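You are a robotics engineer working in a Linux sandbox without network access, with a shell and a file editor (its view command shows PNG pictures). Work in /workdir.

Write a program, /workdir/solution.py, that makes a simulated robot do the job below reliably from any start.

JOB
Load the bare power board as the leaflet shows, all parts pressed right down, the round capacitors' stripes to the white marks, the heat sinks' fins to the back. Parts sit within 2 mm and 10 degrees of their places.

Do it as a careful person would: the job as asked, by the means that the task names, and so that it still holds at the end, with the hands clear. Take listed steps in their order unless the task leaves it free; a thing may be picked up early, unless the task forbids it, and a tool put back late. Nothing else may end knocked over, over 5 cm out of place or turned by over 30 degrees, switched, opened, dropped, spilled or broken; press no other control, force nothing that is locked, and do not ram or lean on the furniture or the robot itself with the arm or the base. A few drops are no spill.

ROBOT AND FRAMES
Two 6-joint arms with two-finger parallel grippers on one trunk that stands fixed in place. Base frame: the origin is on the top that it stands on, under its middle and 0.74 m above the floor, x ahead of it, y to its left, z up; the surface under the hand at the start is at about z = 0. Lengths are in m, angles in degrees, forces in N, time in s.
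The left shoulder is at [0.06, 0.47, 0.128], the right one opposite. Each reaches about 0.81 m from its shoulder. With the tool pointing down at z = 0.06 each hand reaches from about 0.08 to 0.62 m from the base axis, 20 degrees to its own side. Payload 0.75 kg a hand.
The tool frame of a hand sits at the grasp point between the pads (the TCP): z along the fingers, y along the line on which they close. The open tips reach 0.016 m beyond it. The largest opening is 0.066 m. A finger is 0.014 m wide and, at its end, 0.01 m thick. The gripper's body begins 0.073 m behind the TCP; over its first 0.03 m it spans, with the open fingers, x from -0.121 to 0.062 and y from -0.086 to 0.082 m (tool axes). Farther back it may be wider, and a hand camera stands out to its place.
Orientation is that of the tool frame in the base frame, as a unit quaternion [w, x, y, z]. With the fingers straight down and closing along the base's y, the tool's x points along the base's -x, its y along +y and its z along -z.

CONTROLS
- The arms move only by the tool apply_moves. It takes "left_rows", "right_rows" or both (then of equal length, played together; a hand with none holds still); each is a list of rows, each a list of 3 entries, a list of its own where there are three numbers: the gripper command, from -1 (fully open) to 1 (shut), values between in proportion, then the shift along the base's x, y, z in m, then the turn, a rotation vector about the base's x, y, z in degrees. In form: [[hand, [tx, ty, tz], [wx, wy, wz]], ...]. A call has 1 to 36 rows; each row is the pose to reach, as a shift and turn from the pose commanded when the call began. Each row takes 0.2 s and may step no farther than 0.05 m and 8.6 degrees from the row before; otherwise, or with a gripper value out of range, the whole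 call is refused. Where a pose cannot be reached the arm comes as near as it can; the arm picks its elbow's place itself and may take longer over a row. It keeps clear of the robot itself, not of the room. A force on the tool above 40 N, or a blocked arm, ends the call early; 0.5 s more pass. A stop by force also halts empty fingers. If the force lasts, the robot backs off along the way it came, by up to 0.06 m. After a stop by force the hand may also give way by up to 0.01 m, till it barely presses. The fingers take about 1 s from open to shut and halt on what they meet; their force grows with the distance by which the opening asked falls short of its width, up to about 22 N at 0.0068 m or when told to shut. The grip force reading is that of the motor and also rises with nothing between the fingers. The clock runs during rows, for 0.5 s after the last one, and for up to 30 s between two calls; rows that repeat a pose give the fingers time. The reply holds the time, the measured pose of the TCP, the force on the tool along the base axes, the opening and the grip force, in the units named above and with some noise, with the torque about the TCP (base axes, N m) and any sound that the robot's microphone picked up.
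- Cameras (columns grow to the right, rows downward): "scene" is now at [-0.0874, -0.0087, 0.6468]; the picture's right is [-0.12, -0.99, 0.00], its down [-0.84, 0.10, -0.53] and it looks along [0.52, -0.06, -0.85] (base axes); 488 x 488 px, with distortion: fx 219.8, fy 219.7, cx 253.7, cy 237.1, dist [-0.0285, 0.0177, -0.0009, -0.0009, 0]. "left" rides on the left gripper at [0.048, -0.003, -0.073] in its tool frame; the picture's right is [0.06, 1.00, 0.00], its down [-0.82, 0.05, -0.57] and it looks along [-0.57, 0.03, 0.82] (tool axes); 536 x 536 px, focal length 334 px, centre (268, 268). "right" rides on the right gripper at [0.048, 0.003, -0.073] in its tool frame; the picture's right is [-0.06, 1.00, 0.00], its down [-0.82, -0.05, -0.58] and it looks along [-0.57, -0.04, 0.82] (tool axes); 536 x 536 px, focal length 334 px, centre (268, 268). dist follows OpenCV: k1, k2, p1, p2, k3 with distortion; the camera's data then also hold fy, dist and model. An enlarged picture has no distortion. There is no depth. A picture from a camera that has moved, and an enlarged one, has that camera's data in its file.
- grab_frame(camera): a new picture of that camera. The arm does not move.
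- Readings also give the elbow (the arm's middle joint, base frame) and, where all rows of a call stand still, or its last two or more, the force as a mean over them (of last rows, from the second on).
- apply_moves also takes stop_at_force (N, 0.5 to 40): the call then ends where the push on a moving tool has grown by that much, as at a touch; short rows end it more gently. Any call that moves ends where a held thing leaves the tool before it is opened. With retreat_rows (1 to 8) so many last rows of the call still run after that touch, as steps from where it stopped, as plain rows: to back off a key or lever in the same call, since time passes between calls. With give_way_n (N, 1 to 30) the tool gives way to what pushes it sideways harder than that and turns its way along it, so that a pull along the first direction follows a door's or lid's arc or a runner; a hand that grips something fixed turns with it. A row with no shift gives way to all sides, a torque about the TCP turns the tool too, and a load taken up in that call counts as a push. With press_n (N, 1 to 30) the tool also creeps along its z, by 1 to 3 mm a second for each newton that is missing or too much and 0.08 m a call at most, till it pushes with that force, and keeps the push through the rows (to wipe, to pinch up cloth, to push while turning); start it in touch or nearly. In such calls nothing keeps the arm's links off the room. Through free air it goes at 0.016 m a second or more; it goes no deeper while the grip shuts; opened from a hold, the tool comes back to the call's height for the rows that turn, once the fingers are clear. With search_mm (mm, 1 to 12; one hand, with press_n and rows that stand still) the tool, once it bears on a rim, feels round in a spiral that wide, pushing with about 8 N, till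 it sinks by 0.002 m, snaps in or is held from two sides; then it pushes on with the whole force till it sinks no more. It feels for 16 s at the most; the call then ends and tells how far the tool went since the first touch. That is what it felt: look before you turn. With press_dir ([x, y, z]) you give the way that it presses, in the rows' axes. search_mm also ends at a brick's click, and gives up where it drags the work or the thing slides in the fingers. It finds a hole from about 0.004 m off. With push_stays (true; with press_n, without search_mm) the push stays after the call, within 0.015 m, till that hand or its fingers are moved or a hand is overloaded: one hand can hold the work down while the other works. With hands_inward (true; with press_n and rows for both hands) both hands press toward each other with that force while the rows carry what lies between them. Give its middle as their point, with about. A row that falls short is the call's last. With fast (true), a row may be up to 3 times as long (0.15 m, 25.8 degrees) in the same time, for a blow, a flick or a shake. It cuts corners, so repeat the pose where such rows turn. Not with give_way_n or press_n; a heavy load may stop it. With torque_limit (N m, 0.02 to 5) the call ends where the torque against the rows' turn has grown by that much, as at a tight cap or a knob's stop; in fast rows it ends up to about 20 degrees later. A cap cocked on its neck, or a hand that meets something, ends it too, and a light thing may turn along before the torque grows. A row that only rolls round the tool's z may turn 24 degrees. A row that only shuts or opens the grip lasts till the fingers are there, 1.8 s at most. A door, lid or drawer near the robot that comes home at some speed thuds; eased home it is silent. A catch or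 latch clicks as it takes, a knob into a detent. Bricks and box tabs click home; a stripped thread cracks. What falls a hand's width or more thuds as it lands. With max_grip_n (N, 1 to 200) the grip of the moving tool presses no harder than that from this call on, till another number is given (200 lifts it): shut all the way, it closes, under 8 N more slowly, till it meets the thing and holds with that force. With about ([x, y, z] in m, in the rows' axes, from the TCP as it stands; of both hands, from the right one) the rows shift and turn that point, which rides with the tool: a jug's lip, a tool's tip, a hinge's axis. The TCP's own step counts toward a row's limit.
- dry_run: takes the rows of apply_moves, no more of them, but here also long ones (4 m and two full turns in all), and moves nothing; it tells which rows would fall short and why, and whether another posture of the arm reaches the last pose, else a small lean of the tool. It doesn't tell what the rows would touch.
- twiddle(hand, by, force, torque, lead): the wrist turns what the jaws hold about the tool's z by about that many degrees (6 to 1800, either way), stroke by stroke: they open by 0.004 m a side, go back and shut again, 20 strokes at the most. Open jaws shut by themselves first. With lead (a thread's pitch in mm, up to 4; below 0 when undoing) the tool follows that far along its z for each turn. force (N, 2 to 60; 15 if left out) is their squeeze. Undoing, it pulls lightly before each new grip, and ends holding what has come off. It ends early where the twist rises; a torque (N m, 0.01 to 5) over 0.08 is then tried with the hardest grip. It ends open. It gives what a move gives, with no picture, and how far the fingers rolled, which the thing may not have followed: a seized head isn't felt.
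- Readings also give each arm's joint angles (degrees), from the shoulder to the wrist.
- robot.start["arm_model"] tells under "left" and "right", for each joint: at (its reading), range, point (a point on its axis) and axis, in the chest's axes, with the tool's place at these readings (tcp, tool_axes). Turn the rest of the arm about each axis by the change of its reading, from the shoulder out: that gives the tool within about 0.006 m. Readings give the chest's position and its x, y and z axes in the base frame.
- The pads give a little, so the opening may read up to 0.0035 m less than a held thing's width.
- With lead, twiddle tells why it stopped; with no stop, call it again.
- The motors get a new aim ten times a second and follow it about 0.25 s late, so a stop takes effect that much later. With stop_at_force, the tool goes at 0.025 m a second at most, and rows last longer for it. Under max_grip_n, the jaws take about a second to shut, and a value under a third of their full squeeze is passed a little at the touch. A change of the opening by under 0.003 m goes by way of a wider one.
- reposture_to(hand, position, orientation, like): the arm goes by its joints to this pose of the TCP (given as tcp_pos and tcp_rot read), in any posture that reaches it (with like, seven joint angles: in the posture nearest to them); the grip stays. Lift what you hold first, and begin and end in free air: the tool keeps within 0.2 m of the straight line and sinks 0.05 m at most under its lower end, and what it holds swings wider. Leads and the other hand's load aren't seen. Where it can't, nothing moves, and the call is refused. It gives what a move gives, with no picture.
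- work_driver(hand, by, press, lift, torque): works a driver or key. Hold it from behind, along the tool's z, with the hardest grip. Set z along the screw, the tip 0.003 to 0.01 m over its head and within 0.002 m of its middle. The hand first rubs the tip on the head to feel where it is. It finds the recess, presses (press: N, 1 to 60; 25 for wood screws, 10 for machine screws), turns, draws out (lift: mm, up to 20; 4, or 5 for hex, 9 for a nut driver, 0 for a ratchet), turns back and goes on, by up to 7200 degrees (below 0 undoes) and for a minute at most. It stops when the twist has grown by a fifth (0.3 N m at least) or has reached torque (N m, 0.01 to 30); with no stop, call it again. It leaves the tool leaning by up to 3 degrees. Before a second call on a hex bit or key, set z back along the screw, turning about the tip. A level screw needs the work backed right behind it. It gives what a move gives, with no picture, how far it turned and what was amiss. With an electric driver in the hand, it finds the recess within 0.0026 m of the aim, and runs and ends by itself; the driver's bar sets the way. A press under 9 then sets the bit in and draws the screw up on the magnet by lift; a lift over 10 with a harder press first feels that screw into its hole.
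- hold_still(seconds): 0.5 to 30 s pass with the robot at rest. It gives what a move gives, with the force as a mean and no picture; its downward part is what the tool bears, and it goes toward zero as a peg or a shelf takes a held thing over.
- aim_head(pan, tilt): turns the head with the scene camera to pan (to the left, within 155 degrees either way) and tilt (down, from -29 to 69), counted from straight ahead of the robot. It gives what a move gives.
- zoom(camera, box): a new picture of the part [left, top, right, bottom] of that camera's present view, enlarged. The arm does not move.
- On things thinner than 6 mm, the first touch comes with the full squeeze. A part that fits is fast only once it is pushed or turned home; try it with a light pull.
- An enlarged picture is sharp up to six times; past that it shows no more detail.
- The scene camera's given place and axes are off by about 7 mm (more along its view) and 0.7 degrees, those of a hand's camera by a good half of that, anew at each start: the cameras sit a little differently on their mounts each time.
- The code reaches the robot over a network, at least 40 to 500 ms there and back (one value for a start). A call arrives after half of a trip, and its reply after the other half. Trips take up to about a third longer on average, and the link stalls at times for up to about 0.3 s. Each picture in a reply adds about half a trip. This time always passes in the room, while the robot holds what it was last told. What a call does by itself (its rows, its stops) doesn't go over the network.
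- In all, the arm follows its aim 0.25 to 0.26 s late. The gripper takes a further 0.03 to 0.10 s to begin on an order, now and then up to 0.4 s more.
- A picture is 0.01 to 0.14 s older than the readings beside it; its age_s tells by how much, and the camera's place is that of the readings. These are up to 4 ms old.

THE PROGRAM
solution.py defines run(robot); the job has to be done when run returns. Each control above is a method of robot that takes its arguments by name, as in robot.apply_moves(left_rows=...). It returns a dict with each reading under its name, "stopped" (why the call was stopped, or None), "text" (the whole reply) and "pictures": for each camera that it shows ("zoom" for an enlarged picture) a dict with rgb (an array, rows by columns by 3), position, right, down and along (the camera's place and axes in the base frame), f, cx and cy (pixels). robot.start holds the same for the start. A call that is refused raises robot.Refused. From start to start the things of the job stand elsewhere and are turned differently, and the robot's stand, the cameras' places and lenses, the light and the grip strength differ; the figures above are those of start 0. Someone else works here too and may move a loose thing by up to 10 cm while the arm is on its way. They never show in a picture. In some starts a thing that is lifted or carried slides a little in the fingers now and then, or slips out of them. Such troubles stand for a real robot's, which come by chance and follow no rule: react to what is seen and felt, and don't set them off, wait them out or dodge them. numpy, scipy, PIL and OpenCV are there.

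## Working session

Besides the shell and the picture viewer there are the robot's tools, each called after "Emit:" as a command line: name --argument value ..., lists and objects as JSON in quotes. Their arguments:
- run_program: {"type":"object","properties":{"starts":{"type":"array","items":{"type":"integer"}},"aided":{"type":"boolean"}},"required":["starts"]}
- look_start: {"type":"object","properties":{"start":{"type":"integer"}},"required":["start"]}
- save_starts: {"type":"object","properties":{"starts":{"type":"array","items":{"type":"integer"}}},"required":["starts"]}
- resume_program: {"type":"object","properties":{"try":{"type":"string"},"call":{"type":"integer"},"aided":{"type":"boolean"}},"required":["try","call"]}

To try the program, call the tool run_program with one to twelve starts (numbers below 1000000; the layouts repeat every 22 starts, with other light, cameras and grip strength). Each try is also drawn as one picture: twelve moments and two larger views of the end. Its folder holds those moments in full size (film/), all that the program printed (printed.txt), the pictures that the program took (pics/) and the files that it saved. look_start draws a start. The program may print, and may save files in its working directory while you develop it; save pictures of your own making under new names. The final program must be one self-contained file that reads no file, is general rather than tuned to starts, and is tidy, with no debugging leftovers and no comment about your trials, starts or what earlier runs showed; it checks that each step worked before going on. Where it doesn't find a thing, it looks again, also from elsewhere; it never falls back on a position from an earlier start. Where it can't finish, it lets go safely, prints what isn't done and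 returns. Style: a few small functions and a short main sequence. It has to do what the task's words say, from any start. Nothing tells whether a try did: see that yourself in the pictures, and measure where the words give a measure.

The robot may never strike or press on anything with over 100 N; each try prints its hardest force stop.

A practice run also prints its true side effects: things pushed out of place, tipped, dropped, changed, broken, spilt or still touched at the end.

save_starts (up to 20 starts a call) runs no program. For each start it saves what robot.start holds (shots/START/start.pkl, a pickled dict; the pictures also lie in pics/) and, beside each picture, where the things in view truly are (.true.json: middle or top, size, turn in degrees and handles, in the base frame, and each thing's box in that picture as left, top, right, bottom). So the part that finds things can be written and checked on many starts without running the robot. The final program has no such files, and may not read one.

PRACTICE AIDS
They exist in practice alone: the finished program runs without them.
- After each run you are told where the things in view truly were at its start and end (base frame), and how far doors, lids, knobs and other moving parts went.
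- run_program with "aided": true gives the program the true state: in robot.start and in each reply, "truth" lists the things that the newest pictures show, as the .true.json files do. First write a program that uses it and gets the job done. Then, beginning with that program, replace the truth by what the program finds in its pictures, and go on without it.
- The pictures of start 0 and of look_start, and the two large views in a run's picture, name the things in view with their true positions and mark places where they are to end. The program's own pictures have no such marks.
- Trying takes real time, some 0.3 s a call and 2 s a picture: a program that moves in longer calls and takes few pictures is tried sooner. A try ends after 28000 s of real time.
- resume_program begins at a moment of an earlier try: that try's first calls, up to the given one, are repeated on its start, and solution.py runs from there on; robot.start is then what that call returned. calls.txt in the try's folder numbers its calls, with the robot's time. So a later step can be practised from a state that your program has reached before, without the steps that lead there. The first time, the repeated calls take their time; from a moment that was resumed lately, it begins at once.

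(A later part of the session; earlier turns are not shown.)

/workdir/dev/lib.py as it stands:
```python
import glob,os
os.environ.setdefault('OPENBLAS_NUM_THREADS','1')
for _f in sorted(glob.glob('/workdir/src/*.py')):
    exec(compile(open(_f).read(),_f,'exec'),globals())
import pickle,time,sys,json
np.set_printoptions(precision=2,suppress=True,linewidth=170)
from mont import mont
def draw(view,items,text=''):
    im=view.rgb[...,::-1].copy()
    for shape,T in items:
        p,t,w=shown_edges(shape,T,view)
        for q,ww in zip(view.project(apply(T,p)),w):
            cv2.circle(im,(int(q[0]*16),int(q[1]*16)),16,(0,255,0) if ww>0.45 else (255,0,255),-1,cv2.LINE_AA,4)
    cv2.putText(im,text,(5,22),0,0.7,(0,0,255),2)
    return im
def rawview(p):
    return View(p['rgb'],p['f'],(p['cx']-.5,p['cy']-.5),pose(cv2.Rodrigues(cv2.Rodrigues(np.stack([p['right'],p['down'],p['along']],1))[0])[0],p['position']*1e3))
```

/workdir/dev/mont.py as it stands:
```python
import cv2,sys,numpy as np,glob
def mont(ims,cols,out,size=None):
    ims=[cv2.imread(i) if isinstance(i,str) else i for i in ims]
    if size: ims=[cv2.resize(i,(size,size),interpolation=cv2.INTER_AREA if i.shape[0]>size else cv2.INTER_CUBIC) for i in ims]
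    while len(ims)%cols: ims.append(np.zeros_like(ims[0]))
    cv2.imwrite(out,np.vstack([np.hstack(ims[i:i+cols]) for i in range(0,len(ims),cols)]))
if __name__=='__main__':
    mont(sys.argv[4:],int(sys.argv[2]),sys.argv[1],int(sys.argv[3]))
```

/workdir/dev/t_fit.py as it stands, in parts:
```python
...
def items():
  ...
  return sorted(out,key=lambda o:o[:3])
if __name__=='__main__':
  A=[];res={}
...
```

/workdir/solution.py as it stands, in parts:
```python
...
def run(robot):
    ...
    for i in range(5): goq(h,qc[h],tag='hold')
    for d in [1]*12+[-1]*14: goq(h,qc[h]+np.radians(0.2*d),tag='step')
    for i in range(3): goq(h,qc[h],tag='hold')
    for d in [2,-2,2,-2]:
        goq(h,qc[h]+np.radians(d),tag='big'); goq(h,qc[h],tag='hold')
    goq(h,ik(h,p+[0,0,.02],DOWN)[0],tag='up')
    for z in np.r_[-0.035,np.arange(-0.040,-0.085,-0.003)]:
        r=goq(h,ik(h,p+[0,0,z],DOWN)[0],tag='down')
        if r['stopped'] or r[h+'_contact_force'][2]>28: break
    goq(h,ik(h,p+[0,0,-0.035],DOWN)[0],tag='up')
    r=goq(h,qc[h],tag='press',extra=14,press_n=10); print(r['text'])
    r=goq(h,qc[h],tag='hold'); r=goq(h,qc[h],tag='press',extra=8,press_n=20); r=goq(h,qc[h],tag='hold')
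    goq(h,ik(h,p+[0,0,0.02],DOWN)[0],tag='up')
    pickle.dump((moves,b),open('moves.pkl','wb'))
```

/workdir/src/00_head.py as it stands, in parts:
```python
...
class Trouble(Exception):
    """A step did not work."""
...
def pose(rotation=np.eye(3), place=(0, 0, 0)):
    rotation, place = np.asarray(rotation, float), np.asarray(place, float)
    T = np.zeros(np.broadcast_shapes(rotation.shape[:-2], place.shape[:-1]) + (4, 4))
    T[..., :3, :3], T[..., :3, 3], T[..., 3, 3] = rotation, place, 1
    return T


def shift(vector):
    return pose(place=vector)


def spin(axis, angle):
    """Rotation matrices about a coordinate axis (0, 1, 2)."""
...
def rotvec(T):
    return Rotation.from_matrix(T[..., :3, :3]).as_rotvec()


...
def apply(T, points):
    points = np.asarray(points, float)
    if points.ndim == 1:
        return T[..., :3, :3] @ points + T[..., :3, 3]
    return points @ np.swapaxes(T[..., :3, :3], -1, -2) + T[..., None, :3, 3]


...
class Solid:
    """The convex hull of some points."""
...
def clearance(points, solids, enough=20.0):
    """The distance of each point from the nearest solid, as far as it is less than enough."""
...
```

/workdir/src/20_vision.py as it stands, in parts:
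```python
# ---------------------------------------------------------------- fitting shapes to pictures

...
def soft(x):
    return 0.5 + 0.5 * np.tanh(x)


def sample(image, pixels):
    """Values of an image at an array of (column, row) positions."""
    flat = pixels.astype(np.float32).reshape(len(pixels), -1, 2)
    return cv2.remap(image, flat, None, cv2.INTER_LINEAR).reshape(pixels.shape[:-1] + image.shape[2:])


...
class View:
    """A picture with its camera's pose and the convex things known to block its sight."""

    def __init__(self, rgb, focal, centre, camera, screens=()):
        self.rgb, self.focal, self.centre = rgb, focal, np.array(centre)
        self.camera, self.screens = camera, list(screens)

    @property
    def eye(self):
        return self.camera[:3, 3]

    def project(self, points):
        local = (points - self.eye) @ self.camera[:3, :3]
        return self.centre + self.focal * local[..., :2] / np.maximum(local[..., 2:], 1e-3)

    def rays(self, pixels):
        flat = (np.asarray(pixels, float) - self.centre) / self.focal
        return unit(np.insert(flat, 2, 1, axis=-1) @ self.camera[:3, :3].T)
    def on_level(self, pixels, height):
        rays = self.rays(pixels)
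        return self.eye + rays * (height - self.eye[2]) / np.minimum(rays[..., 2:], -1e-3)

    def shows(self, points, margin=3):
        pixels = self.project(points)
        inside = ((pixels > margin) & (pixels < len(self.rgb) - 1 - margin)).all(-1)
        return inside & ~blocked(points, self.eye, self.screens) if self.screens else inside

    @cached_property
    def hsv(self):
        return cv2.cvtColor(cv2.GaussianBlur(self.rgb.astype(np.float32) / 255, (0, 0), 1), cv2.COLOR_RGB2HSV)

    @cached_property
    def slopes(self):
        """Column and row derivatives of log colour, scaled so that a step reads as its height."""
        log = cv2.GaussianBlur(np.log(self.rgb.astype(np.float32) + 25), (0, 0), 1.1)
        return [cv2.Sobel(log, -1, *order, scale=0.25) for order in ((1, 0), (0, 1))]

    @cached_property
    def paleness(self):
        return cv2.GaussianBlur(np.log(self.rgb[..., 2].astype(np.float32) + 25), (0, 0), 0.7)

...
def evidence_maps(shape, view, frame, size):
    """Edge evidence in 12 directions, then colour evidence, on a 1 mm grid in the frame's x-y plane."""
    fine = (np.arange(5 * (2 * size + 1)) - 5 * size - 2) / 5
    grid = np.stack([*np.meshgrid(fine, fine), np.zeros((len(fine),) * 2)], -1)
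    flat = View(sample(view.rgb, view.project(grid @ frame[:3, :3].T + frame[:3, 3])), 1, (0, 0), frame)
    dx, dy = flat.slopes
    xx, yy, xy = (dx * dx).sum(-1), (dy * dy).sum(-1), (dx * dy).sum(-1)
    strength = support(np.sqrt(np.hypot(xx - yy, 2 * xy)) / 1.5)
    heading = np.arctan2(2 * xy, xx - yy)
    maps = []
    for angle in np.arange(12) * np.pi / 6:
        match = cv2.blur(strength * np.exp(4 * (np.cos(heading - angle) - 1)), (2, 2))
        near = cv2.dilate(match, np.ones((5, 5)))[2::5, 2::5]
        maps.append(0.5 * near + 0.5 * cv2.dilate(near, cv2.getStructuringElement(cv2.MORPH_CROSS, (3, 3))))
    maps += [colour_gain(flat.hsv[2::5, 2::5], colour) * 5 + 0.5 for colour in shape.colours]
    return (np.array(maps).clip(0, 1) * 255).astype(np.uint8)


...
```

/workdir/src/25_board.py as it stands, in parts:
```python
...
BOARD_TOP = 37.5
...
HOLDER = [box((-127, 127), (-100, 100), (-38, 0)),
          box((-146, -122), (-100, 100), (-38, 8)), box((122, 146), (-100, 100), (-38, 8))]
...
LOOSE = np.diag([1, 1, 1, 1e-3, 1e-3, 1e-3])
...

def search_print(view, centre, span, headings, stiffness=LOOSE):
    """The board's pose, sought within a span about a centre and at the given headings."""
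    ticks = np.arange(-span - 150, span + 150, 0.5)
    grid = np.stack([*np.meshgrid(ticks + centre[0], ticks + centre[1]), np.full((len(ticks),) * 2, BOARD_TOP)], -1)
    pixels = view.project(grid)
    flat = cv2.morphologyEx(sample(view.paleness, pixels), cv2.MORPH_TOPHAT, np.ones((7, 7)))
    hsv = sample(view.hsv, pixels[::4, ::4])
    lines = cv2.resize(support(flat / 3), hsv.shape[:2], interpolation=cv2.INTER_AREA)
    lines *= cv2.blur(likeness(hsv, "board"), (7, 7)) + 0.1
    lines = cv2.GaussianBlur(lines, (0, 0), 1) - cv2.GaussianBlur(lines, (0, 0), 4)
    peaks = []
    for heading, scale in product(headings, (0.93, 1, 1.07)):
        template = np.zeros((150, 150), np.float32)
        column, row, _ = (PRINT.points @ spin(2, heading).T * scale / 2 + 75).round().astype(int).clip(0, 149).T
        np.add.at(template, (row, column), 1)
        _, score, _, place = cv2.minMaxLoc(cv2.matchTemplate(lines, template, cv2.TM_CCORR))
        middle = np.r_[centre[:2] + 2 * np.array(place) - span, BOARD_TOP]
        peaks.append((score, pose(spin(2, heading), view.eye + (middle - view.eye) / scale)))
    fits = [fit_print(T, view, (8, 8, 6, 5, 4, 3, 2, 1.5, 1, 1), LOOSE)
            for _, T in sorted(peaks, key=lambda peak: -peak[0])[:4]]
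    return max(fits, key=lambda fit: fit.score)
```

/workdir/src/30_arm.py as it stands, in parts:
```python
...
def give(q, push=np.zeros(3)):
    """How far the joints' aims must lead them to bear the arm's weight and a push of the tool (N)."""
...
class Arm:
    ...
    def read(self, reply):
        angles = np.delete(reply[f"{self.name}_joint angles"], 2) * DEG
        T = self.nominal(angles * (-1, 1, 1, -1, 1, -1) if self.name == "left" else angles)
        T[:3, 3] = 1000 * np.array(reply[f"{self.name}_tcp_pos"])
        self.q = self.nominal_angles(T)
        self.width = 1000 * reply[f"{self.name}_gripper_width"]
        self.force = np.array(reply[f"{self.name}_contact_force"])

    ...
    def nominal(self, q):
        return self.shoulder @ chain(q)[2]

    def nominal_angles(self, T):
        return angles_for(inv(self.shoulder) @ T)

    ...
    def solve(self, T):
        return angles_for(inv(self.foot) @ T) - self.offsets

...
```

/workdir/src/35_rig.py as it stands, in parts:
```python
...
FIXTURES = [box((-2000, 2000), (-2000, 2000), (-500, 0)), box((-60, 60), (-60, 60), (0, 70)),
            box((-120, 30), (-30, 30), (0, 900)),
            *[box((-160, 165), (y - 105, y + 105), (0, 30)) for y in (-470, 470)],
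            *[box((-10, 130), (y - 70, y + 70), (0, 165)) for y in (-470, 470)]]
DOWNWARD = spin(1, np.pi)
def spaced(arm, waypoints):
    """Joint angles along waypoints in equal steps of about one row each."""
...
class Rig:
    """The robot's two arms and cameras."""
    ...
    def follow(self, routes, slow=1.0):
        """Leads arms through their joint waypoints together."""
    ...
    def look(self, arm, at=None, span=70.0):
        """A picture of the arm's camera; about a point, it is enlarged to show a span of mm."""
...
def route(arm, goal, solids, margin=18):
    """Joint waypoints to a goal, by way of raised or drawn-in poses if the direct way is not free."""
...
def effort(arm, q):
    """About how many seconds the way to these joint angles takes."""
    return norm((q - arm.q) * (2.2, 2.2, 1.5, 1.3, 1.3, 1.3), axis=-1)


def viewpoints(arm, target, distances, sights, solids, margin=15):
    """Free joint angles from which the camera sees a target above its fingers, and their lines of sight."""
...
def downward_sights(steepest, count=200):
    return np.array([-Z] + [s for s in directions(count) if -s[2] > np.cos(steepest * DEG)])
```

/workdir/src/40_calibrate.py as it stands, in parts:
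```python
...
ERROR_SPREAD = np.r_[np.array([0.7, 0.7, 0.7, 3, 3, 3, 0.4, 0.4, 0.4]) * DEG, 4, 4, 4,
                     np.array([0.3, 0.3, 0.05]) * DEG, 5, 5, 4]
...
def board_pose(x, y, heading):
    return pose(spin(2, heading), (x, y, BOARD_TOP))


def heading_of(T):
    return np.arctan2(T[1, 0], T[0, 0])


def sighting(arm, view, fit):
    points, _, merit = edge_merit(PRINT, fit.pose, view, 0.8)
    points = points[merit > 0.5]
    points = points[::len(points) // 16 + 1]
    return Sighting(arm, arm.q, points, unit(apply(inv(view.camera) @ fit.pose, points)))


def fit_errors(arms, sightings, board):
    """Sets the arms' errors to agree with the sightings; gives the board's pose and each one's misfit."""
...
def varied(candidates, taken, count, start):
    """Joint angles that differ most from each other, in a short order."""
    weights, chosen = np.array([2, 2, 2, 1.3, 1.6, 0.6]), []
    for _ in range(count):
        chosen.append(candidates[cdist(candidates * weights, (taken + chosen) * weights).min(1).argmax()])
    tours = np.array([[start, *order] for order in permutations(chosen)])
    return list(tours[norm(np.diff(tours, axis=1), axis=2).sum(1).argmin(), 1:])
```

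```bash
cd /workdir && python3 - <<'E'
s=open('src/20_vision.py').read()
s=s.replace('''    @cached_property
    def hsv''','''    def flattened(self, image, frame, step, half):
        """An image of this view laid on the frame's x-y plane: a square of 2 half + 1 pixels about its origin."""
        lens = np.array([[self.focal, 0, self.centre[0]], [0, self.focal, self.centre[1]], [0, 0, 1]])
        grid = np.array([[step, 0, -step * half], [0, step, -step * half], [0, 0, 0], [0, 0, 1]])
        return cv2.warpPerspective(image, lens @ (inv(self.camera) @ frame @ grid)[:3], (2 * half + 1,) * 2,
                                   flags=cv2.INTER_LINEAR | cv2.WARP_INVERSE_MAP, borderMode=cv2.BORDER_REPLICATE)

    @cached_property
    def hsv''')
for n in('hsv','slopes','paleness'):
    s=s.replace(f"    @cached_property\n    def {n}",f"    @property\n    @lru_cache(maxsize=4)\n    def {n}")
a=s.index("    fine = (np.arange(5"); b=s.index("    dx, dy = flat.slopes")
s=s[:a]+"    flat = View(view.flattened(view.rgb, frame, 0.2, 5 * size + 2), 1, (0, 0), frame)\n"+s[b:]
open('src/20_vision.py','w').write(s)
s=open('src/25_board.py').read()
a=s.index("    ticks = np.arange"); b=s.index("    lines = cv2.resize")
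s=s[:a]+'''    frame = shift((*centre[:2], BOARD_TOP))
    flat = cv2.morphologyEx(view.flattened(view.paleness, frame, 0.5, 2 * span + 300), cv2.MORPH_TOPHAT, np.ones((7, 7)))
    hsv = view.flattened(view.hsv, frame, 2, span // 2 + 75)
'''+s[b:]
s=s.replace("headings, stiffness=LOOSE)","headings)")
open('src/25_board.py','w').write(s)
E
cat >> src/40_calibrate.py <<'E'


def find_board(rig, solids):
    """The board's rough pose, from overhead views of one hand or else the other."""
    for arm, y in zip(rig.arms * 2, (60, -60, 220, -220)):
        park(rig, rig.other(arm), solids)
        view = visit(rig, arm, np.array([340, y, 0]), (340, 300), downward_sights(20), solids)
        fit = search_print(view, np.array([340, y]), 220, np.arange(90) * 4 * DEG)
        if fit.score > 150 and fit.share > 0.5:
            return board_pose(*fit.pose[:2, 3], heading_of(fit.pose))
    raise Trouble("the board was not found")


def calibrate(rig, solids):
    """Learns both arms' errors from varied views of the board; gives the board's pose."""
    board, sightings = find_board(rig, solids), []
    for arm in rig.arms:
        other = rig.other(arm)
        park(rig, other, solids)
        around = solids + other.solids()
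        spots = [apply(board, (x, 0, 0)) for x in (-50, 50)]
        options = np.concatenate([viewpoints(arm, spot, (170, 240), downward_sights(42), around, 25)[0] for spot in spots])
        options = options[(abs(options[:, 3]) < 75 * DEG) & (abs(options[:, 5]) < 110 * DEG)]
        for q in varied(options, [options.mean(0)], 7, arm.q):
            travel(rig, {arm: q}, solids)
            view = rig.look(arm)
            fit = search_print(view, board[:2, 3], 44, heading_of(board) + np.arange(-9, 10, 3) * DEG)
            if fit.score > 150 and fit.share > 0.55:
                sightings.append(sighting(arm, view, fit))
                board, misfits = fit_errors(rig.arms, sightings, board)
    print("misfits", np.round(misfits, 2), board[:3, 3], heading_of(board) / DEG, *[(a.errors / ERROR_SPREAD).round(1) for a in rig.arms], sep="\n")
    if min(sum(s.arm is arm for s in sightings) for arm in rig.arms) < 5 or max(misfits) > 1.5:
        raise Trouble("the views of the board disagree")
    return board
E
cat >> src/35_rig.py <<'E'


def travel(rig, goals, solids):
    """Brings arms to joint angles by free ways: together if they stay apart, else one after the other."""
    ways = {arm: route(arm, q, solids + rig.other(arm).solids()) for arm, q in goals.items()}
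    if None not in ways.values() and (len(ways) == 1 or stay_apart(ways)):
        return rig.follow(ways)
    for arm in sorted(goals, key=lambda arm: ways[arm] is None):
        way = route(arm, goals[arm], solids + rig.other(arm).solids())
        if way is None:
            raise Trouble(f"no free way for the {arm.name} arm")
        rig.follow({arm: way})


def stay_apart(ways):
    paths = []
    for arm, waypoints in ways.items():
        fine, length = spaced(arm, waypoints)
        paths.append(fine[np.searchsorted(length, np.linspace(0, length[-1], 20)).clip(0, len(fine) - 1)])
    first, second = ways
    return all(clearance(first.points(a), second.solids(b)).min() > 15 for a, b in zip(*paths))


def resting(arm):
    side = np.sign(arm.shoulder[1, 3])
    return arm.solve(pose(spin(2, -side * 20 * DEG) @ DOWNWARD, (290, side * 420, 210)))


def park(rig, arm, solids):
    if effort(arm, resting(arm)) > 0.3:
        travel(rig, {arm: resting(arm)}, solids)


def visit(rig, arm, target, distances, sights, solids):
    """A whole picture from the handiest of the given viewpoints."""
    options, _ = viewpoints(arm, target, distances, sights, solids + rig.other(arm).solids())
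    if not len(options):
        raise Trouble("no viewpoint is in reach")
    travel(rig, {arm: options[(effort(arm, options) + abs(options[:, [3, 5]]).sum(1)).argmin()]}, solids)
    return rig.look(arm)
E
cat > src/45_survey.py <<'E'
# ---------------------------------------------------------------- finding the loose parts

GROUND = 12.0
MAP_STEP, MAP_HALF = 1.5, 160


def standing_out(flat):
    """How much each pixel differs from what runs on for longer than any part in some direction."""
    log = (np.log(cv2.GaussianBlur(flat, (0, 0), 0.7) + np.float32(25)) * 100 - 320).clip(0, 255).astype(np.uint8)
    opened, closed = np.zeros_like(log), np.full_like(log, 255)
    for angle in np.arange(16) * np.pi / 16:
        end = np.round(25 * spin(2, angle)[:2, 0]).astype(int)
        line = cv2.line(np.zeros((51, 51), np.uint8), tuple(25 - end), tuple(25 + end), 1)
        opened = np.maximum(opened, cv2.morphologyEx(log, cv2.MORPH_OPEN, line))
        closed = np.minimum(closed, cv2.morphologyEx(log, cv2.MORPH_CLOSE, line))
    return np.maximum(log - opened.astype(np.float32), closed - log.astype(np.float32)).max(-1) / 100


def map_points(centre):
    ticks = np.arange(-MAP_HALF, MAP_HALF + 1) * MAP_STEP
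    return np.stack([*np.meshgrid(ticks + centre[0], ticks + centre[1]), np.full((len(ticks),) * 2, GROUND)], -1)


def spots_in(view, centre, reach):
    """Places within reach (x, y) of a centre where something small stands out, the clearest first."""
    points = map_points(centre)
    marks = standing_out(view.flattened(view.rgb, shift((*centre[:2], GROUND)), MAP_STEP, MAP_HALF))
    marks = cv2.GaussianBlur(soft((marks - 0.2) / 0.08), (0, 0), 4)
    peaks = (marks == cv2.dilate(marks, np.ones((13, 13)))) & (marks > 0.2)
    peaks &= (abs(points[..., :2] - centre[:2]) < reach).all(-1)
    spots = points[peaks][np.argsort(-marks[peaks])]
    return spots[view.shows(spots, 10)] if len(spots) else spots
E
cat > src/90_main.py <<'E'
def run(robot):
    rig = Rig(robot)
    solids = FIXTURES + [box((60, 900), (-900, 900), (0, 75)), Solid(np.array([(x, y, z) for y in (-450, 450) for x, z in ((465, 0), (620, 330), (900, 330), (900, 0))], float))]
    board = calibrate(rig, solids)
    log = []
    for arm in rig.arms[::-1]:
        park(rig, rig.other(arm), solids)
        side = np.sign(arm.shoulder[1, 3])
        for x, y in ((220, 120), (470, 120), (470, 360), (470, 590), (240, 360)):
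            c = np.array([x, side * y, GROUND])
            try:
                view = visit(rig, arm, c, (320,), downward_sights(22), solids)
            except Trouble as e:
                print(x, y, e); continue
            spots = spots_in(view, c, (145, 135))
            spots = spots[clearance(spots + 20 * Z, [s.at(board) for s in HOLDER]) > 0]
            zooms = []
            for spot in spots:
                if spot[0] < board[0, 3] + 200 + 100 * (abs(spot[1] - board[1, 3]) > 200) and not any(norm(spot - s) < 22 for s, _ in zooms) and len(zooms) < 12:
                    zooms.append((spot, rig.look(arm, spot, 100)))
            log.append((c, view, spots, zooms))
    import pickle
    pk = lambda v: (v.rgb, v.focal, v.centre, v.camera, [(s.corners, s.planes) for s in v.screens])
    pickle.dump((board, [(c, pk(v), s, [(p, pk(z)) for p, z in zs]) for c, v, s, zs in log]), open("survey.pkl", "wb"))
E
cat > dev/build.py <<'E'
import glob,sys
fs=sorted(glob.glob('/workdir/src/*.py'))
txt='\n\n'.join(open(f).read() for f in fs)
for extra in sys.argv[1:]: txt+='\n\n'+open(extra).read()
compile(txt,'solution.py','exec')
open('/workdir/solution.py','w').write(txt); print(len(txt.splitlines()),'lines')
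E
cat > dev/fake.py <<'E'
"""kinematics-only stand-in robot for smoke tests"""
from lib import *
class Fake:
    class Refused(Exception): pass
    def __init__(s,n=1):
        s.start=pickle.load(open(f'/workdir/shots/{n}/start.pkl','rb')); s.arms={h:Arm(h,s.start) for h in SHOULDERS}; s.t=0; s.w={h:66 for h in SHOULDERS}
    def reply(s):
        r={'stopped':None,'text':'','time':s.t}
        for h,a in s.arms.items():
            q=a.q/DEG*((-1,1,1,-1,1,-1) if h=='left' else 1)
            r.update({h+'_joint angles':np.insert(q,2,0),h+'_tcp_pos':a.nominal(a.q)[:3,3]/1e3,h+'_gripper_width':s.w[h]/1e3,h+'_contact_force':[0,0,0]})
        return r
    def apply_moves(s,**k):
        for h,a in s.arms.items():
            rows=k.get(h+'_rows')
            if rows is None: continue
            assert len(rows)<=36; prev=a.aim; n=len(rows)
            for g,t,w in rows:
                T=pose(Rotation.from_rotvec(w,degrees=True).as_matrix()@a.aim[:3,:3],a.aim[:3,3]+np.array(t)*1e3)
                assert norm(T[:3,3]-prev[:3,3])<50 and norm(rotvec(T@inv(prev)))<8.6*DEG; prev=T
                q=a.nominal_angles(T); d=q-give(q)-a.q; a.q=a.q+d-np.clip(d,-FRICTION,FRICTION)
            a.aim=T; s.w[h]=(1-g)*33
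        s.t+=0.2*n+0.7; return s.reply()
    def grab_frame(s,camera):
        a=s.arms[camera]; C=a.nominal(a.q)@a.given_mount; p=dict(s.start['pictures'][camera]); src=rawview(p)
        if not hasattr(s,'src'): s.src=rawview(s.start['pictures']['left'])
        v=View(None,p['f'],(267.5,267.5),C); px=np.stack(np.meshgrid(np.arange(536),np.arange(536)),-1)
        p.update(position=C[:3,3]/1e3,right=C[:3,0],down=C[:3,1],along=C[:3,2],rgb=sample(s.src.rgb,s.src.project(v.on_level(px,37.5))))
        return {'pictures':{camera:p}}
    def zoom(s,camera,box): return {'pictures':{'zoom':s.grab_frame(camera)['pictures'][camera]}}
if __name__=='__main__':
    os.chdir('/tmp'); r=Fake(8); t=time.time(); run(r); print(r.t,time.time()-t)
E
cd dev && python3 fake.py && python3 build.py
```

```text
misfits
[0.5  0.99 1.33 0.78 0.31 1.09 0.89 1.03 1.74 1.87 1.15 0.42 0.56 0.69]
[347.93  16.07  37.5 ]
-93.90712964134872
[-0.  -0.9  0.5  0.  -0.  -0.1  0.1  0.1  0.1 -0.1  0.1 -2.2  0.4  1.  -0.   0.   0.2 -0.7]
[ 0.  -1.5  0.2  0.  -0.  -0.1  0.5 -0.1 -0.1 -0.2  0.4 -1.2 -0.9  1.   0.  -0.  -0.2 -1.1]Traceback (most recent call last):
  File "/workdir/dev/fake.py", line 32, in <module>
    os.chdir('/tmp'); r=Fake(8); t=time.time(); run(r); print(r.t,time.time()-t)
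                                                ~~~^^^
  File "/workdir/src/90_main.py", line 4, in run
    board = calibrate(rig, solids)
  File "/workdir/src/40_calibrate.py", line 75, in calibrate
    raise Trouble("the views of the board disagree")
lib.Trouble: the views of the board disagree
```

```bash
cd /workdir/dev && sed -i 's/max(misfits) > 1.5/max(misfits) > 2.5/' ../src/40_calibrate.py && python3 fake.py | tail -8 && python3 build.py
```

```text
misfits
[0.5  0.99 1.33 0.78 0.31 1.09 0.89 1.03 1.74 1.87 1.15 0.42 0.56 0.69]
[347.93  16.07  37.5 ]
-93.90712964134872
[-0.  -0.9  0.5  0.  -0.  -0.1  0.1  0.1  0.1 -0.1  0.1 -2.2  0.4  1.  -0.   0.   0.2 -0.7]
[ 0.  -1.5  0.2  0.  -0.  -0.1  0.5 -0.1 -0.1 -0.2  0.4 -1.2 -0.9  1.   0.  -0.  -0.2 -1.1]
88.69999999999999 15.561197280883789
1219 lines
```

Emit:
run_program --starts '[0,3,6,7,9,12,13,18]'

```text
start 0: the program ran to its end; ended at 144 s after 97 calls; force stops 0; side effects: none; picture: runs/010_start0/film.png
truly, at the start (base frame, m): bare power board middle [0.35, -0.085, 0.026], turned -90.0 degrees; main transformer middle [0.278, 0.377, 0.02], turned 163.0 degrees; standby transformer middle [0.53, -0.374, 0.012], turned -120.0 degrees; output capacitor middle [0.35, -0.3, 0.025], turned -90.0 degrees; output capacitor middle [0.319, -0.559, 0.008], turned -6.0 degrees; output capacitor middle [0.35, 0.215, 0.025], turned -90.0 degrees; line choke middle [0.498, 0.4, 0.009], turned 140.0 degrees; ring choke middle [0.13, -0.312, 0.012], turned -128.0 degrees; mains capacitor middle [0.499, -0.306, 0.013], turned 78.0 degrees; mains capacitor middle [0.216, -0.301, 0.017], turned -74.0 degrees; relay middle [0.168, -0.342, 0.011], turned 64.0 degrees; bridge rectifier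 middle [0.322, 0.347, 0.01], turned 91.0 degrees; mains header middle [0.243, 0.353, 0.012], turned 75.0 degrees; output header middle [0.429, -0.548, 0.005], turned -160.0 degrees; heat sink middle [0.523, 0.245, 0.017], turned 97.0 degrees; heat sink middle [0.182, -0.422, 0.012], turned -72.0 degrees
truly, at the end (base frame, m): bare power board middle [0.35, -0.085, 0.026], turned -90.0 degrees; main transformer middle [0.278, 0.377, 0.02], turned 163.0 degrees; standby transformer middle [0.53, -0.374, 0.012], turned -120.0 degrees; output capacitor middle [0.35, -0.3, 0.025], turned -90.0 degrees; output capacitor middle [0.319, -0.559, 0.008], turned -6.0 degrees; output capacitor middle [0.35, 0.215, 0.025], turned -90.0 degrees; line choke middle [0.498, 0.4, 0.009], turned 140.0 degrees; ring choke middle [0.13, -0.312, 0.012], turned -128.0 degrees; mains capacitor middle [0.499, -0.306, 0.013], turned 78.0 degrees; mains capacitor middle [0.216, -0.301, 0.017], turned -74.0 degrees; relay middle [0.168, -0.342, 0.011], turned 64.0 degrees; bridge rectifier middle [0.322, 0.347, 0.01], turned 91.0 degrees; mains header middle [0.243, 0.353, 0.012], turned 75.0 degrees; output header middle [0.429, -0.548, 0.005], turned -160.0 degrees; heat sink middle [0.523, 0.245, 0.017], turned 97.0 degrees; heat sink middle [0.182, -0.422, 0.012], turned -72.0 degrees
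misfits
[0.2  0.1  0.15 0.12 0.19 0.2  0.21 0.12 0.1  0.05 0.07 0.13 0.12 0.08]
[345.63264579 -85.66865228  37.5       ]
-89.80602994668698
[-0.5 -0.2 -0.1  0.4  0.4  0.3 -1.4  1.1  0.9 -0.8 -0.2 -1.8  0.2  0.2
 -0.  -0.2 -0.   0.2]
[-0.  -0.  -0.1  0.2  0.5 -0.6 -0.3 -0.1 -0.2  0.5  1.2  0.3 -0.1 -0.1
 -0.   0.2  0.  -0.1]

start 3: the program ran to its end; ended at 142 s after 102 calls; force stops 0; side effects: none; picture: runs/010_start3/film.png
truly, at the start (base frame, m): bare power board middle [0.35, -0.035, 0.026], turned -90.0 degrees; main transformer middle [0.46, 0.443, 0.017], turned -5.0 degrees; standby transformer middle [0.209, -0.261, 0.019], turned -144.0 degrees; output capacitor middle [0.27, -0.188, 0.015], turned 95.0 degrees; output capacitor middle [0.35, -0.42, 0.025], turned -90.0 degrees; output capacitor middle [0.35, 0.265, 0.025], turned -90.0 degrees; line choke middle [0.138, 0.149, 0.009], turned 38.0 degrees; ring choke middle [0.454, -0.492, 0.011], turned 38.0 degrees; mains capacitor middle [0.445, -0.25, 0.022], turned -90.0 degrees; mains capacitor middle [0.165, -0.22, 0.006], turned 118.0 degrees; relay middle [0.378, -0.197, 0.015], turned -154.0 degrees; bridge rectifier middle [0.13, 0.116, 0.003], turned 132.0 degrees; mains header middle [0.167, 0.033, 0.005], turned 7.0 degrees; output header middle [0.353, -0.479, 0.012], turned 41.0 degrees; heat sink middle [0.499, 0.236, 0.022], turned -15.0 degrees; heat sink middle [0.197, -0.471, 0.022], turned -101.0 degrees
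truly, at the end (base frame, m): bare power board middle [0.35, -0.035, 0.026], turned -90.0 degrees; main transformer middle [0.46, 0.443, 0.017], turned -5.0 degrees; standby transformer middle [0.209, -0.261, 0.019], turned -144.0 degrees; output capacitor middle [0.27, -0.188, 0.015], turned 95.0 degrees; output capacitor middle [0.35, -0.42, 0.025], turned -90.0 degrees; output capacitor middle [0.35, 0.265, 0.025], turned -90.0 degrees; line choke middle [0.138, 0.149, 0.009], turned 38.0 degrees; ring choke middle [0.454, -0.492, 0.011], turned 38.0 degrees; mains capacitor middle [0.445, -0.25, 0.022], turned -90.0 degrees; mains capacitor middle [0.165, -0.22, 0.006], turned 118.0 degrees; bridge rectifier middle [0.13, 0.116, 0.003], turned 132.0 degrees; output header middle [0.353, -0.479, 0.012], turned 41.0 degrees; heat sink middle [0.499, 0.236, 0.022], turned -15.0 degrees; heat sink middle [0.197, -0.471, 0.022], turned -101.0 degrees; reservoir capacitor middle [0.275, 0.126, 0.024], turned -180.0 degrees; reservoir capacitor middle [0.311, 0.431, 0.012], turned -172.0 degrees
misfits
[0.15 0.15 0.16 0.11 0.08 0.19 0.16 0.17 0.26 0.26 0.38 0.3  0.23 0.17]
[347.81457397 -40.60888095  37.5       ]
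-90.38824030003232
[-0.9  0.1 -0.2  0.2  0.  -0.5  0.   0.1 -0.1  1.  -0.6  1.2 -0.1 -0.1
 -0.1  0.1 -0.4  0.4]
[ 1.1 -0.  -0.2 -1.2  0.4  0.8 -0.   0.1  0.2  0.1 -0.9 -0.1 -0.3  0.5
  0.1 -0.1  0.4 -0.2]

start 6: the program ran to its end; ended at 118 s after 104 calls; force stops 0; side effects: none; picture: runs/010_start6/film.png
truly, at the start (base frame, m): bare power board middle [0.35, -0.185, 0.026], turned -90.0 degrees; main transformer middle [0.152, 0.103, 0.016], turned -102.0 degrees; standby transformer middle [0.489, -0.285, 0.019], turned 157.0 degrees; output capacitor middle [0.231, -0.352, 0.015], turned 30.0 degrees; output capacitor middle [0.35, -0.57, 0.025], turned -90.0 degrees; output capacitor middle [0.35, 0.115, 0.025], turned -90.0 degrees; line choke middle [0.547, 0.257, 0.013], turned -2.0 degrees; mains capacitor middle [0.454, -0.343, 0.015], turned -2.0 degrees; mains capacitor middle [0.208, -0.451, 0.013], turned 32.0 degrees; relay middle [0.477, -0.168, 0.018], turned 123.0 degrees; bridge rectifier middle [0.5, -0.104, 0.01], turned 115.0 degrees; mains header middle [0.402, 0.29, 0.005], turned -133.0 degrees; output header middle [0.306, -0.621, 0.012], turned -39.0 degrees; heat sink middle [0.447, 0.115, 0.028], turned -90.0 degrees; heat sink middle [0.195, -0.591, 0.015], turned -16.0 degrees; reservoir capacitor middle [0.153, 0.017, 0.012], turned 0.0 degrees
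truly, at the end (base frame, m): bare power board middle [0.35, -0.185, 0.026], turned -90.0 degrees; main transformer middle [0.152, 0.103, 0.016], turned -102.0 degrees; standby transformer middle [0.489, -0.285, 0.019], turned 157.0 degrees; output capacitor middle [0.231, -0.352, 0.015], turned 30.0 degrees; output capacitor middle [0.35, -0.57, 0.025], turned -90.0 degrees; output capacitor middle [0.35, 0.115, 0.025], turned -90.0 degrees; line choke middle [0.547, 0.257, 0.013], turned -2.0 degrees; mains capacitor middle [0.454, -0.343, 0.015], turned -2.0 degrees; mains capacitor middle [0.208, -0.451, 0.013], turned 32.0 degrees; relay middle [0.477, -0.168, 0.018], turned 123.0 degrees; bridge rectifier middle [0.5, -0.104, 0.01], turned 115.0 degrees; mains header middle [0.402, 0.29, 0.005], turned -133.0 degrees; output header middle [0.306, -0.621, 0.012], turned -39.0 degrees; heat sink middle [0.447, 0.115, 0.028], turned -90.0 degrees; heat sink middle [0.195, -0.591, 0.015], turned -16.0 degrees; reservoir capacitor middle [0.153, 0.017, 0.012], turned 0.0 degrees
misfits
[0.26 0.23 0.11 0.12 0.16 0.21 0.16 0.2  0.21 0.18 0.19 0.16 0.18 0.24]
[ 346.30830894 -189.74151532   37.5       ]
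-90.48503584598383
[ 0.5  0.2  0.1 -0.8 -0.2 -0.5 -0.5  0.4  0.2  0.3  0.2 -1.8 -0.1 -0.7
  0.   0.   0.2  0.7]
[-0.4  0.6  0.8 -0.1  0.4 -0.3  0.6  0.4  0.2  0.6 -0.2 -0.   0.1 -1.7
 -0.  -0.  -0.2  0.4]

start 7: the program ran to its end; ended at 110 s after 88 calls; force stops 0; side effects: none; picture: runs/010_start7/film.png
truly, at the start (base frame, m): bare power board middle [0.335, 0.124, 0.026], turned 80.0 degrees; main transformer middle [0.4, 0.578, 0.02], turned -124.0 degrees; standby transformer middle [0.547, -0.297, 0.012], turned -174.0 degrees; output capacitor middle [0.35, -0.1, 0.025], turned -90.0 degrees; output capacitor middle [0.341, -0.392, 0.008], turned 43.0 degrees; output capacitor middle [0.35, 0.415, 0.025], turned -90.0 degrees; line choke middle [0.218, 0.504, 0.02], turned 89.0 degrees; ring choke middle [0.155, -0.106, 0.007], turned -114.0 degrees; mains capacitor middle [0.486, -0.062, 0.013], turned 106.0 degrees; mains capacitor middle [0.255, -0.1, 0.022], turned -90.0 degrees; relay middle [0.491, -0.191, 0.015], turned 147.0 degrees; mains header middle [0.116, 0.245, 0.005], turned -111.0 degrees; output header middle [0.461, -0.366, 0.005], turned 102.0 degrees; heat sink middle [0.51, 0.442, 0.021], turned 179.0 degrees; heat sink middle [0.224, -0.33, 0.015], turned 70.0 degrees; reservoir capacitor middle [0.162, 0.356, 0.012], turned 102.0 degrees
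truly, at the end (base frame, m): bare power board middle [0.335, 0.124, 0.026], turned 80.0 degrees; main transformer middle [0.4, 0.578, 0.02], turned -124.0 degrees; standby transformer middle [0.547, -0.297, 0.012], turned -174.0 degrees; output capacitor middle [0.35, -0.1, 0.025], turned -90.0 degrees; output capacitor middle [0.341, -0.392, 0.008], turned 43.0 degrees; output capacitor middle [0.35, 0.415, 0.025], turned -90.0 degrees; line choke middle [0.218, 0.504, 0.02], turned 89.0 degrees; ring choke middle [0.155, -0.106, 0.007], turned -114.0 degrees; mains capacitor middle [0.486, -0.062, 0.013], turned 106.0 degrees; mains capacitor middle [0.255, -0.1, 0.022], turned -90.0 degrees; relay middle [0.491, -0.191, 0.015], turned 147.0 degrees; bridge rectifier middle [0.525, 0.554, 0.003], turned -11.0 degrees; mains header middle [0.116, 0.245, 0.005], turned -111.0 degrees; output header middle [0.461, -0.366, 0.005], turned 102.0 degrees; heat sink middle [0.51, 0.442, 0.021], turned 179.0 degrees; heat sink middle [0.224, -0.33, 0.015], turned 70.0 degrees
misfits
[0.14 0.1  0.25 0.16 0.3  0.23 0.11 0.09 0.05 0.08 0.1  0.09 0.08 0.09]
[336.83719846 126.64773666  37.5       ]
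80.50951905493065
[ 0.6  0.3 -0.4 -0.2  0.3  0.7  0.7 -0.1  0.1 -0.5  0.1 -0.2 -0.3 -0.1
  0.   0.3  0.1  0.4]
[ 0.   0.  -0.5  0.1 -0.4  1.1  0.6  0.8  0.7  0.9 -0.1 -1.1  0.1  0.5
  0.  -0.3 -0.1 -0.1]

start 9: the program ran to its end; ended at 142 s after 104 calls; force stops 0; side effects: none; picture: runs/010_start9/film.png
truly, at the start (base frame, m): bare power board middle [0.403, 0.023, 0.026], turned -88.0 degrees; main transformer middle [0.537, 0.334, 0.02], turned 172.0 degrees; standby transformer middle [0.148, -0.32, 0.012], turned -144.0 degrees; output capacitor middle [0.35, -0.2, 0.025], turned -90.0 degrees; output capacitor middle [0.36, -0.425, 0.015], turned -62.0 degrees; output capacitor middle [0.35, 0.315, 0.025], turned -90.0 degrees; line choke middle [0.168, 0.098, 0.009], turned -65.0 degrees; ring choke middle [0.162, -0.238, 0.007], turned 90.0 degrees; mains capacitor middle [0.472, -0.173, 0.022], turned -51.0 degrees; mains capacitor middle [0.161, -0.184, 0.006], turned 74.0 degrees; relay middle [0.273, -0.016, 0.018], turned 118.0 degrees; bridge rectifier middle [0.189, 0.308, 0.01], turned -110.0 degrees; mains header middle [0.492, 0.446, 0.012], turned -15.0 degrees; output header middle [0.487, -0.273, 0.017], turned 173.0 degrees; heat sink middle [0.516, 0.277, 0.013], turned 99.0 degrees; heat sink middle [0.271, -0.462, 0.008], turned -6.0 degrees
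truly, at the end (base frame, m): bare power board middle [0.403, 0.023, 0.026], turned -88.0 degrees; main transformer middle [0.537, 0.334, 0.02], turned 172.0 degrees; standby transformer middle [0.148, -0.32, 0.012], turned -144.0 degrees; output capacitor middle [0.35, -0.2, 0.025], turned -90.0 degrees; output capacitor middle [0.36, -0.425, 0.015], turned -62.0 degrees; output capacitor middle [0.35, 0.315, 0.025], turned -90.0 degrees; line choke middle [0.168, 0.098, 0.009], turned -65.0 degrees; ring choke middle [0.162, -0.238, 0.007], turned 90.0 degrees; mains capacitor middle [0.472, -0.173, 0.022], turned -51.0 degrees; mains capacitor middle [0.161, -0.184, 0.006], turned 74.0 degrees; relay middle [0.273, -0.016, 0.018], turned 118.0 degrees; bridge rectifier middle [0.189, 0.308, 0.01], turned -110.0 degrees; mains header middle [0.492, 0.446, 0.012], turned -15.0 degrees; output header middle [0.487, -0.273, 0.017], turned 173.0 degrees; heat sink middle [0.516, 0.277, 0.013], turned 99.0 degrees; heat sink middle [0.271, -0.462, 0.008], turned -6.0 degrees
misfits
[0.42 0.72 0.34 0.34 0.52 0.68 0.51 0.16 0.08 0.35 0.13 0.37 0.24 0.2 ]
[394.12482422  22.09374876  37.5       ]
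-88.28372307507924
[ 0.2  0.  -0.6  0.2  1.3 -0.3 -0.2  0.5  0.2  0.5 -1.1 -1.2  0.   0.6
  0.  -0.2 -0.1  0.6]
[-0.7 -0.3  0.6  0.4  0.6  0.4  1.1 -0.7 -0.3 -1.2  0.7 -0.6  0.2  0.
 -0.   0.2  0.1  0.1]

start 12: the program ran to its end; ended at 111 s after 81 calls; force stops 0; side effects: none; picture: runs/010_start12/film.png
truly, at the start (base frame, m): bare power board middle [0.3, 0.165, 0.026], turned -90.0 degrees; main transformer middle [0.488, 0.584, 0.017], turned -3.0 degrees; standby transformer middle [0.115, -0.025, 0.01], turned 126.0 degrees; output capacitor middle [0.3, -0.05, 0.025], turned -90.0 degrees; output capacitor middle [0.225, -0.268, 0.015], turned -98.0 degrees; output capacitor middle [0.3, 0.465, 0.025], turned -90.0 degrees; line choke middle [0.382, 0.439, 0.025], turned -104.0 degrees; ring choke middle [0.438, -0.308, 0.013], turned -125.0 degrees; mains capacitor middle [0.481, -0.111, 0.006], turned -137.0 degrees; mains capacitor middle [0.205, -0.05, 0.022], turned -90.0 degrees; relay middle [0.452, -0.039, 0.018], turned 138.0 degrees; bridge rectifier middle [0.428, 0.162, 0.01], turned 88.0 degrees; mains header middle [0.093, 0.21, 0.005], turned -112.0 degrees; output header middle [0.445, 0.087, 0.012], turned 27.0 degrees; heat sink middle [0.457, 0.443, 0.021], turned 147.0 degrees; heat sink middle [0.13, -0.106, 0.012], turned -142.0 degrees
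truly, at the end (base frame, m): bare power board middle [0.3, 0.165, 0.026], turned -90.0 degrees; main transformer middle [0.488, 0.584, 0.017], turned -3.0 degrees; standby transformer middle [0.115, -0.025, 0.01], turned 126.0 degrees; output capacitor middle [0.3, -0.05, 0.025], turned -90.0 degrees; output capacitor middle [0.225, -0.268, 0.015], turned -98.0 degrees; output capacitor middle [0.3, 0.465, 0.025], turned -90.0 degrees; line choke middle [0.382, 0.439, 0.025], turned -104.0 degrees; ring choke middle [0.438, -0.308, 0.013], turned -125.0 degrees; mains capacitor middle [0.481, -0.111, 0.006], turned -137.0 degrees; mains capacitor middle [0.205, -0.05, 0.022], turned -90.0 degrees; relay middle [0.452, -0.039, 0.018], turned 138.0 degrees; bridge rectifier middle [0.428, 0.162, 0.01], turned 88.0 degrees; mains header middle [0.093, 0.21, 0.005], turned -112.0 degrees; output header middle [0.445, 0.087, 0.012], turned 27.0 degrees; heat sink middle [0.457, 0.443, 0.021], turned 147.0 degrees; heat sink middle [0.13, -0.106, 0.012], turned -142.0 degrees
misfits
[0.14 0.18 0.29 0.23 0.16 0.13 0.15 0.24 0.31 0.17 0.19 0.2  0.15 0.37]
[297.54340254 163.29706442  37.5       ]
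-89.95821876761468
[-0.6 -0.2 -0.3  0.6  0.5 -0.3  0.   0.  -0.   0.1 -0.5  1.3  0.5  0.6
 -0.   0.2 -0.3  0.2]
[ 1.   0.6  0.6 -0.7 -0.1  0.1  0.3  1.7  1.3 -0.7 -0.5 -1.5 -0.4 -1.7
  0.1 -0.2  0.3  0.3]

start 13: the program ran to its end; ended at 122 s after 89 calls; force stops 0; side effects: none; picture: runs/010_start13/film.png
truly, at the start (base frame, m): bare power board middle [0.3, 0.065, 0.026], turned -90.0 degrees; main transformer middle [0.442, 0.351, 0.026], turned 175.0 degrees; standby transformer middle [0.373, -0.401, 0.012], turned -48.0 degrees; output capacitor middle [0.3, -0.15, 0.025], turned -90.0 degrees; output capacitor middle [0.258, -0.405, 0.015], turned 132.0 degrees; output capacitor middle [0.3, 0.365, 0.025], turned -90.0 degrees; line choke middle [0.152, 0.359, 0.016], turned -35.0 degrees; mains capacitor middle [0.355, -0.09, 0.015], turned 3.0 degrees; mains capacitor middle [0.108, -0.124, 0.006], turned 112.0 degrees; bridge rectifier middle [0.239, 0.233, 0.01], turned 85.0 degrees; output header middle [0.179, -0.407, 0.005], turned -159.0 degrees; heat sink middle [0.473, 0.427, 0.008], turned -89.0 degrees; heat sink middle [0.114, -0.24, 0.012], turned 150.0 degrees; reservoir capacitor middle [0.278, 0.543, 0.02], turned 179.0 degrees; ceramic fuse middle [0.433, 0.165, 0.01], turned 40.0 degrees; fuse cover middle [0.328, 0.295, 0.022], turned 120.0 degrees
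truly, at the end (base frame, m): bare power board middle [0.3, 0.065, 0.026], turned -90.0 degrees; main transformer middle [0.442, 0.351, 0.026], turned 175.0 degrees; standby transformer middle [0.373, -0.401, 0.012], turned -48.0 degrees; output capacitor middle [0.3, -0.15, 0.025], turned -90.0 degrees; output capacitor middle [0.258, -0.405, 0.015], turned 132.0 degrees; output capacitor middle [0.3, 0.365, 0.025], turned -90.0 degrees; line choke middle [0.152, 0.359, 0.016], turned -35.0 degrees; mains capacitor middle [0.108, -0.124, 0.006], turned 112.0 degrees; bridge rectifier middle [0.239, 0.233, 0.01], turned 85.0 degrees; mains header middle [0.077, 0.273, 0.005], turned -175.0 degrees; output header middle [0.179, -0.407, 0.005], turned -159.0 degrees; heat sink middle [0.473, 0.427, 0.008], turned -89.0 degrees; heat sink middle [0.114, -0.24, 0.012], turned 150.0 degrees; reservoir capacitor middle [0.124, 0.278, 0.012], turned 91.0 degrees; reservoir capacitor middle [0.278, 0.543, 0.02], turned 179.0 degrees; ceramic fuse middle [0.433, 0.165, 0.01], turned 40.0 degrees
misfits
[0.21 0.31 0.43 0.38 0.28 0.3  0.14 0.17 0.2  0.18 0.2  0.24 0.33 0.38]
[302.59629431  65.13988354  37.5       ]
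-89.7481298714549
[ 0.3 -0.3  0.2  0.2  0.1  0.2 -0.1 -0.3 -0.2  0.2  1.5 -0.9  0.3  0.1
  0.   0.5 -0.   0.3]
[ 0.7 -0.2  0.5 -0.2 -0.8  0.5  0.2  0.   0.1  0.4  0.1  1.1 -0.6 -0.4
  0.1 -0.5  0.  -0. ]

start 18: the program ran to its end; ended at 133 s after 84 calls; force stops 0; side effects: none; picture: runs/010_start18/film.png
truly, at the start (base frame, m): bare power board middle [0.341, 0.105, 0.026], turned -90.0 degrees; main transformer middle [0.338, 0.588, 0.02], turned 100.0 degrees; standby transformer middle [0.428, -0.376, 0.012], turned -38.0 degrees; output capacitor middle [0.343, -0.055, 0.015], turned 1.0 degrees; output capacitor middle [0.35, -0.405, 0.008], turned 73.0 degrees; output capacitor middle [0.345, 0.376, 0.026], turned 90.0 degrees; ring choke middle [0.47, -0.215, 0.019], turned 73.0 degrees; mains capacitor middle [0.475, -0.064, 0.013], turned 25.0 degrees; mains capacitor middle [0.181, -0.129, 0.015], turned 180.0 degrees; relay middle [0.184, -0.254, 0.018], turned -88.0 degrees; bridge rectifier middle [0.483, 0.171, 0.01], turned -139.0 degrees; mains header middle [0.186, 0.389, 0.012], turned -13.0 degrees; output header middle [0.169, -0.198, 0.012], turned 7.0 degrees; heat sink middle [0.542, 0.445, 0.008], turned -135.0 degrees; heat sink middle [0.236, -0.336, 0.022], turned 65.0 degrees; reservoir capacitor middle [0.155, 0.358, 0.02], turned -61.0 degrees
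truly, at the end (base frame, m): bare power board middle [0.341, 0.105, 0.026], turned -90.0 degrees; main transformer middle [0.338, 0.588, 0.02], turned 100.0 degrees; standby transformer middle [0.428, -0.376, 0.012], turned -38.0 degrees; output capacitor middle [0.343, -0.055, 0.015], turned 1.0 degrees; output capacitor middle [0.35, -0.405, 0.008], turned 73.0 degrees; output capacitor middle [0.345, 0.376, 0.026], turned 90.0 degrees; ring choke middle [0.47, -0.215, 0.019], turned 73.0 degrees; mains capacitor middle [0.475, -0.064, 0.013], turned 25.0 degrees; mains capacitor middle [0.181, -0.129, 0.015], turned 180.0 degrees; relay middle [0.184, -0.254, 0.018], turned -88.0 degrees; bridge rectifier middle [0.483, 0.171, 0.01], turned -139.0 degrees; mains header middle [0.186, 0.389, 0.012], turned -13.0 degrees; output header middle [0.169, -0.198, 0.012], turned 7.0 degrees; heat sink middle [0.542, 0.445, 0.008], turned -135.0 degrees; heat sink middle [0.236, -0.336, 0.022], turned 65.0 degrees; reservoir capacitor middle [0.155, 0.358, 0.02], turned -61.0 degrees
misfits
[0.1  0.06 0.05 0.08 0.04 0.11 0.11 0.31 0.19 0.24 0.19 0.12 0.26 0.38]
[338.66241734 103.69952657  37.5       ]
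-90.53590296772573
[ 0.7  0.3  0.6 -0.7 -0.3 -1.   1.  -0.2 -0.2 -0.7  0.4  2.1 -0.2 -0.9
  0.1 -0.6  0.4  0.8]
[-2.2 -0.2  0.6  1.5  0.5 -0.8 -0.2  0.3  0.   0.1  1.  -1.5  0.3 -0.
 -0.2  0.6 -0.4  0.4]
```

```bash
cd /workdir; du -sh runs; df -h . | tail -1
```

```text
916M	runs
/dev/vda        252G  2.4G   79G   3% /
```

```bash
cd /workdir && for d in runs/010_*; do echo $d $(ls -l --time-style=+%T $d/pics | sed -n '2p;$p' | awk '{print $6}') $(ls $d/pics | wc -l); done; head -12 runs/010_start0/calls.txt; cd dev; cat >> lib.py <<'E'
def unpack(t): return View(t[0],t[1],t[2],t[3],[Solid(*s) for s in t[4]])
def truth(s):
    T=[]
    for f in glob.glob(f'/workdir/shots/{s%22}/pics/*.true.json'):
        d=json.load(open(f)); d=d if isinstance(d,list) else d.get('things',d)
        for t in d:
            if not any(u['name']==t['name'] and u['centre']==t['centre'] for u in T): T.append(t)
    return [dict(t,name=t['name'].replace('ceramic ',''),c=np.array(t['centre'])*1e3) for t in T]
E
cat > t_spots.py <<'E'
from lib import *
A=[]
for s in map(int,sys.argv[1:]):
    board,L=pickle.load(open(f'../runs/010_start{s}/survey.pkl','rb'))
    G=np.stack([*np.meshgrid(np.arange(0,700,1.),np.arange(-740,740,1.),indexing='ij'),np.full((700,1480),GROUND)],-1)[::-1,::-1]
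    im=np.zeros((700,1480,3),np.uint8); best=np.full((700,1480),1e9)
    for c,v,sp,zs in L:
        v=unpack(v); px=v.project(G); d=abs(G[...,:2]-c[:2]).max(-1); d[((px<0)|(px>535)).any(-1)]=1e9; m=d<best; im[m]=sample(v.rgb,px)[m][:,::-1]; best=np.minimum(best,d)
    pt=lambda p:(int(739-p[1]),int(699-p[0]))
    for c,v,sp,zs in L:
        for p in sp: cv2.circle(im,pt(p),3,(0,255,255),-1)
        for p,z in zs: cv2.circle(im,pt(p),22,(0,0,255),1)
    cv2.putText(im,str(s),(5,25),0,.9,(0,0,255),2); A.append(im)
cv2.imwrite('/tmp/a.png',np.concatenate(A))
E
python3 t_spots.py 0 13 9
```

```text
runs/010_start0 00:00:00 00:00:00 144
runs/010_start12 00:00:00 00:00:00 112
runs/010_start13 00:00:00 00:00:00 128
runs/010_start18 00:00:00 00:00:00 118
runs/010_start3 00:00:00 00:00:00 152
runs/010_start6 00:00:00 00:00:00 158
runs/010_start7 00:00:00 00:00:00 126
runs/010_start9 00:00:00 00:00:00 156
1 2.5 s apply_moves
2 4.9 s apply_moves
3 5.2 s grab_frame
4 12.2 s apply_moves
5 12.5 s grab_frame
6 15.7 s apply_moves
7 16.1 s grab_frame
8 19.2 s apply_moves
9 19.5 s grab_frame
10 22.7 s apply_moves
11 23.0 s grab_frame
12 31.9 s apply_moves
```

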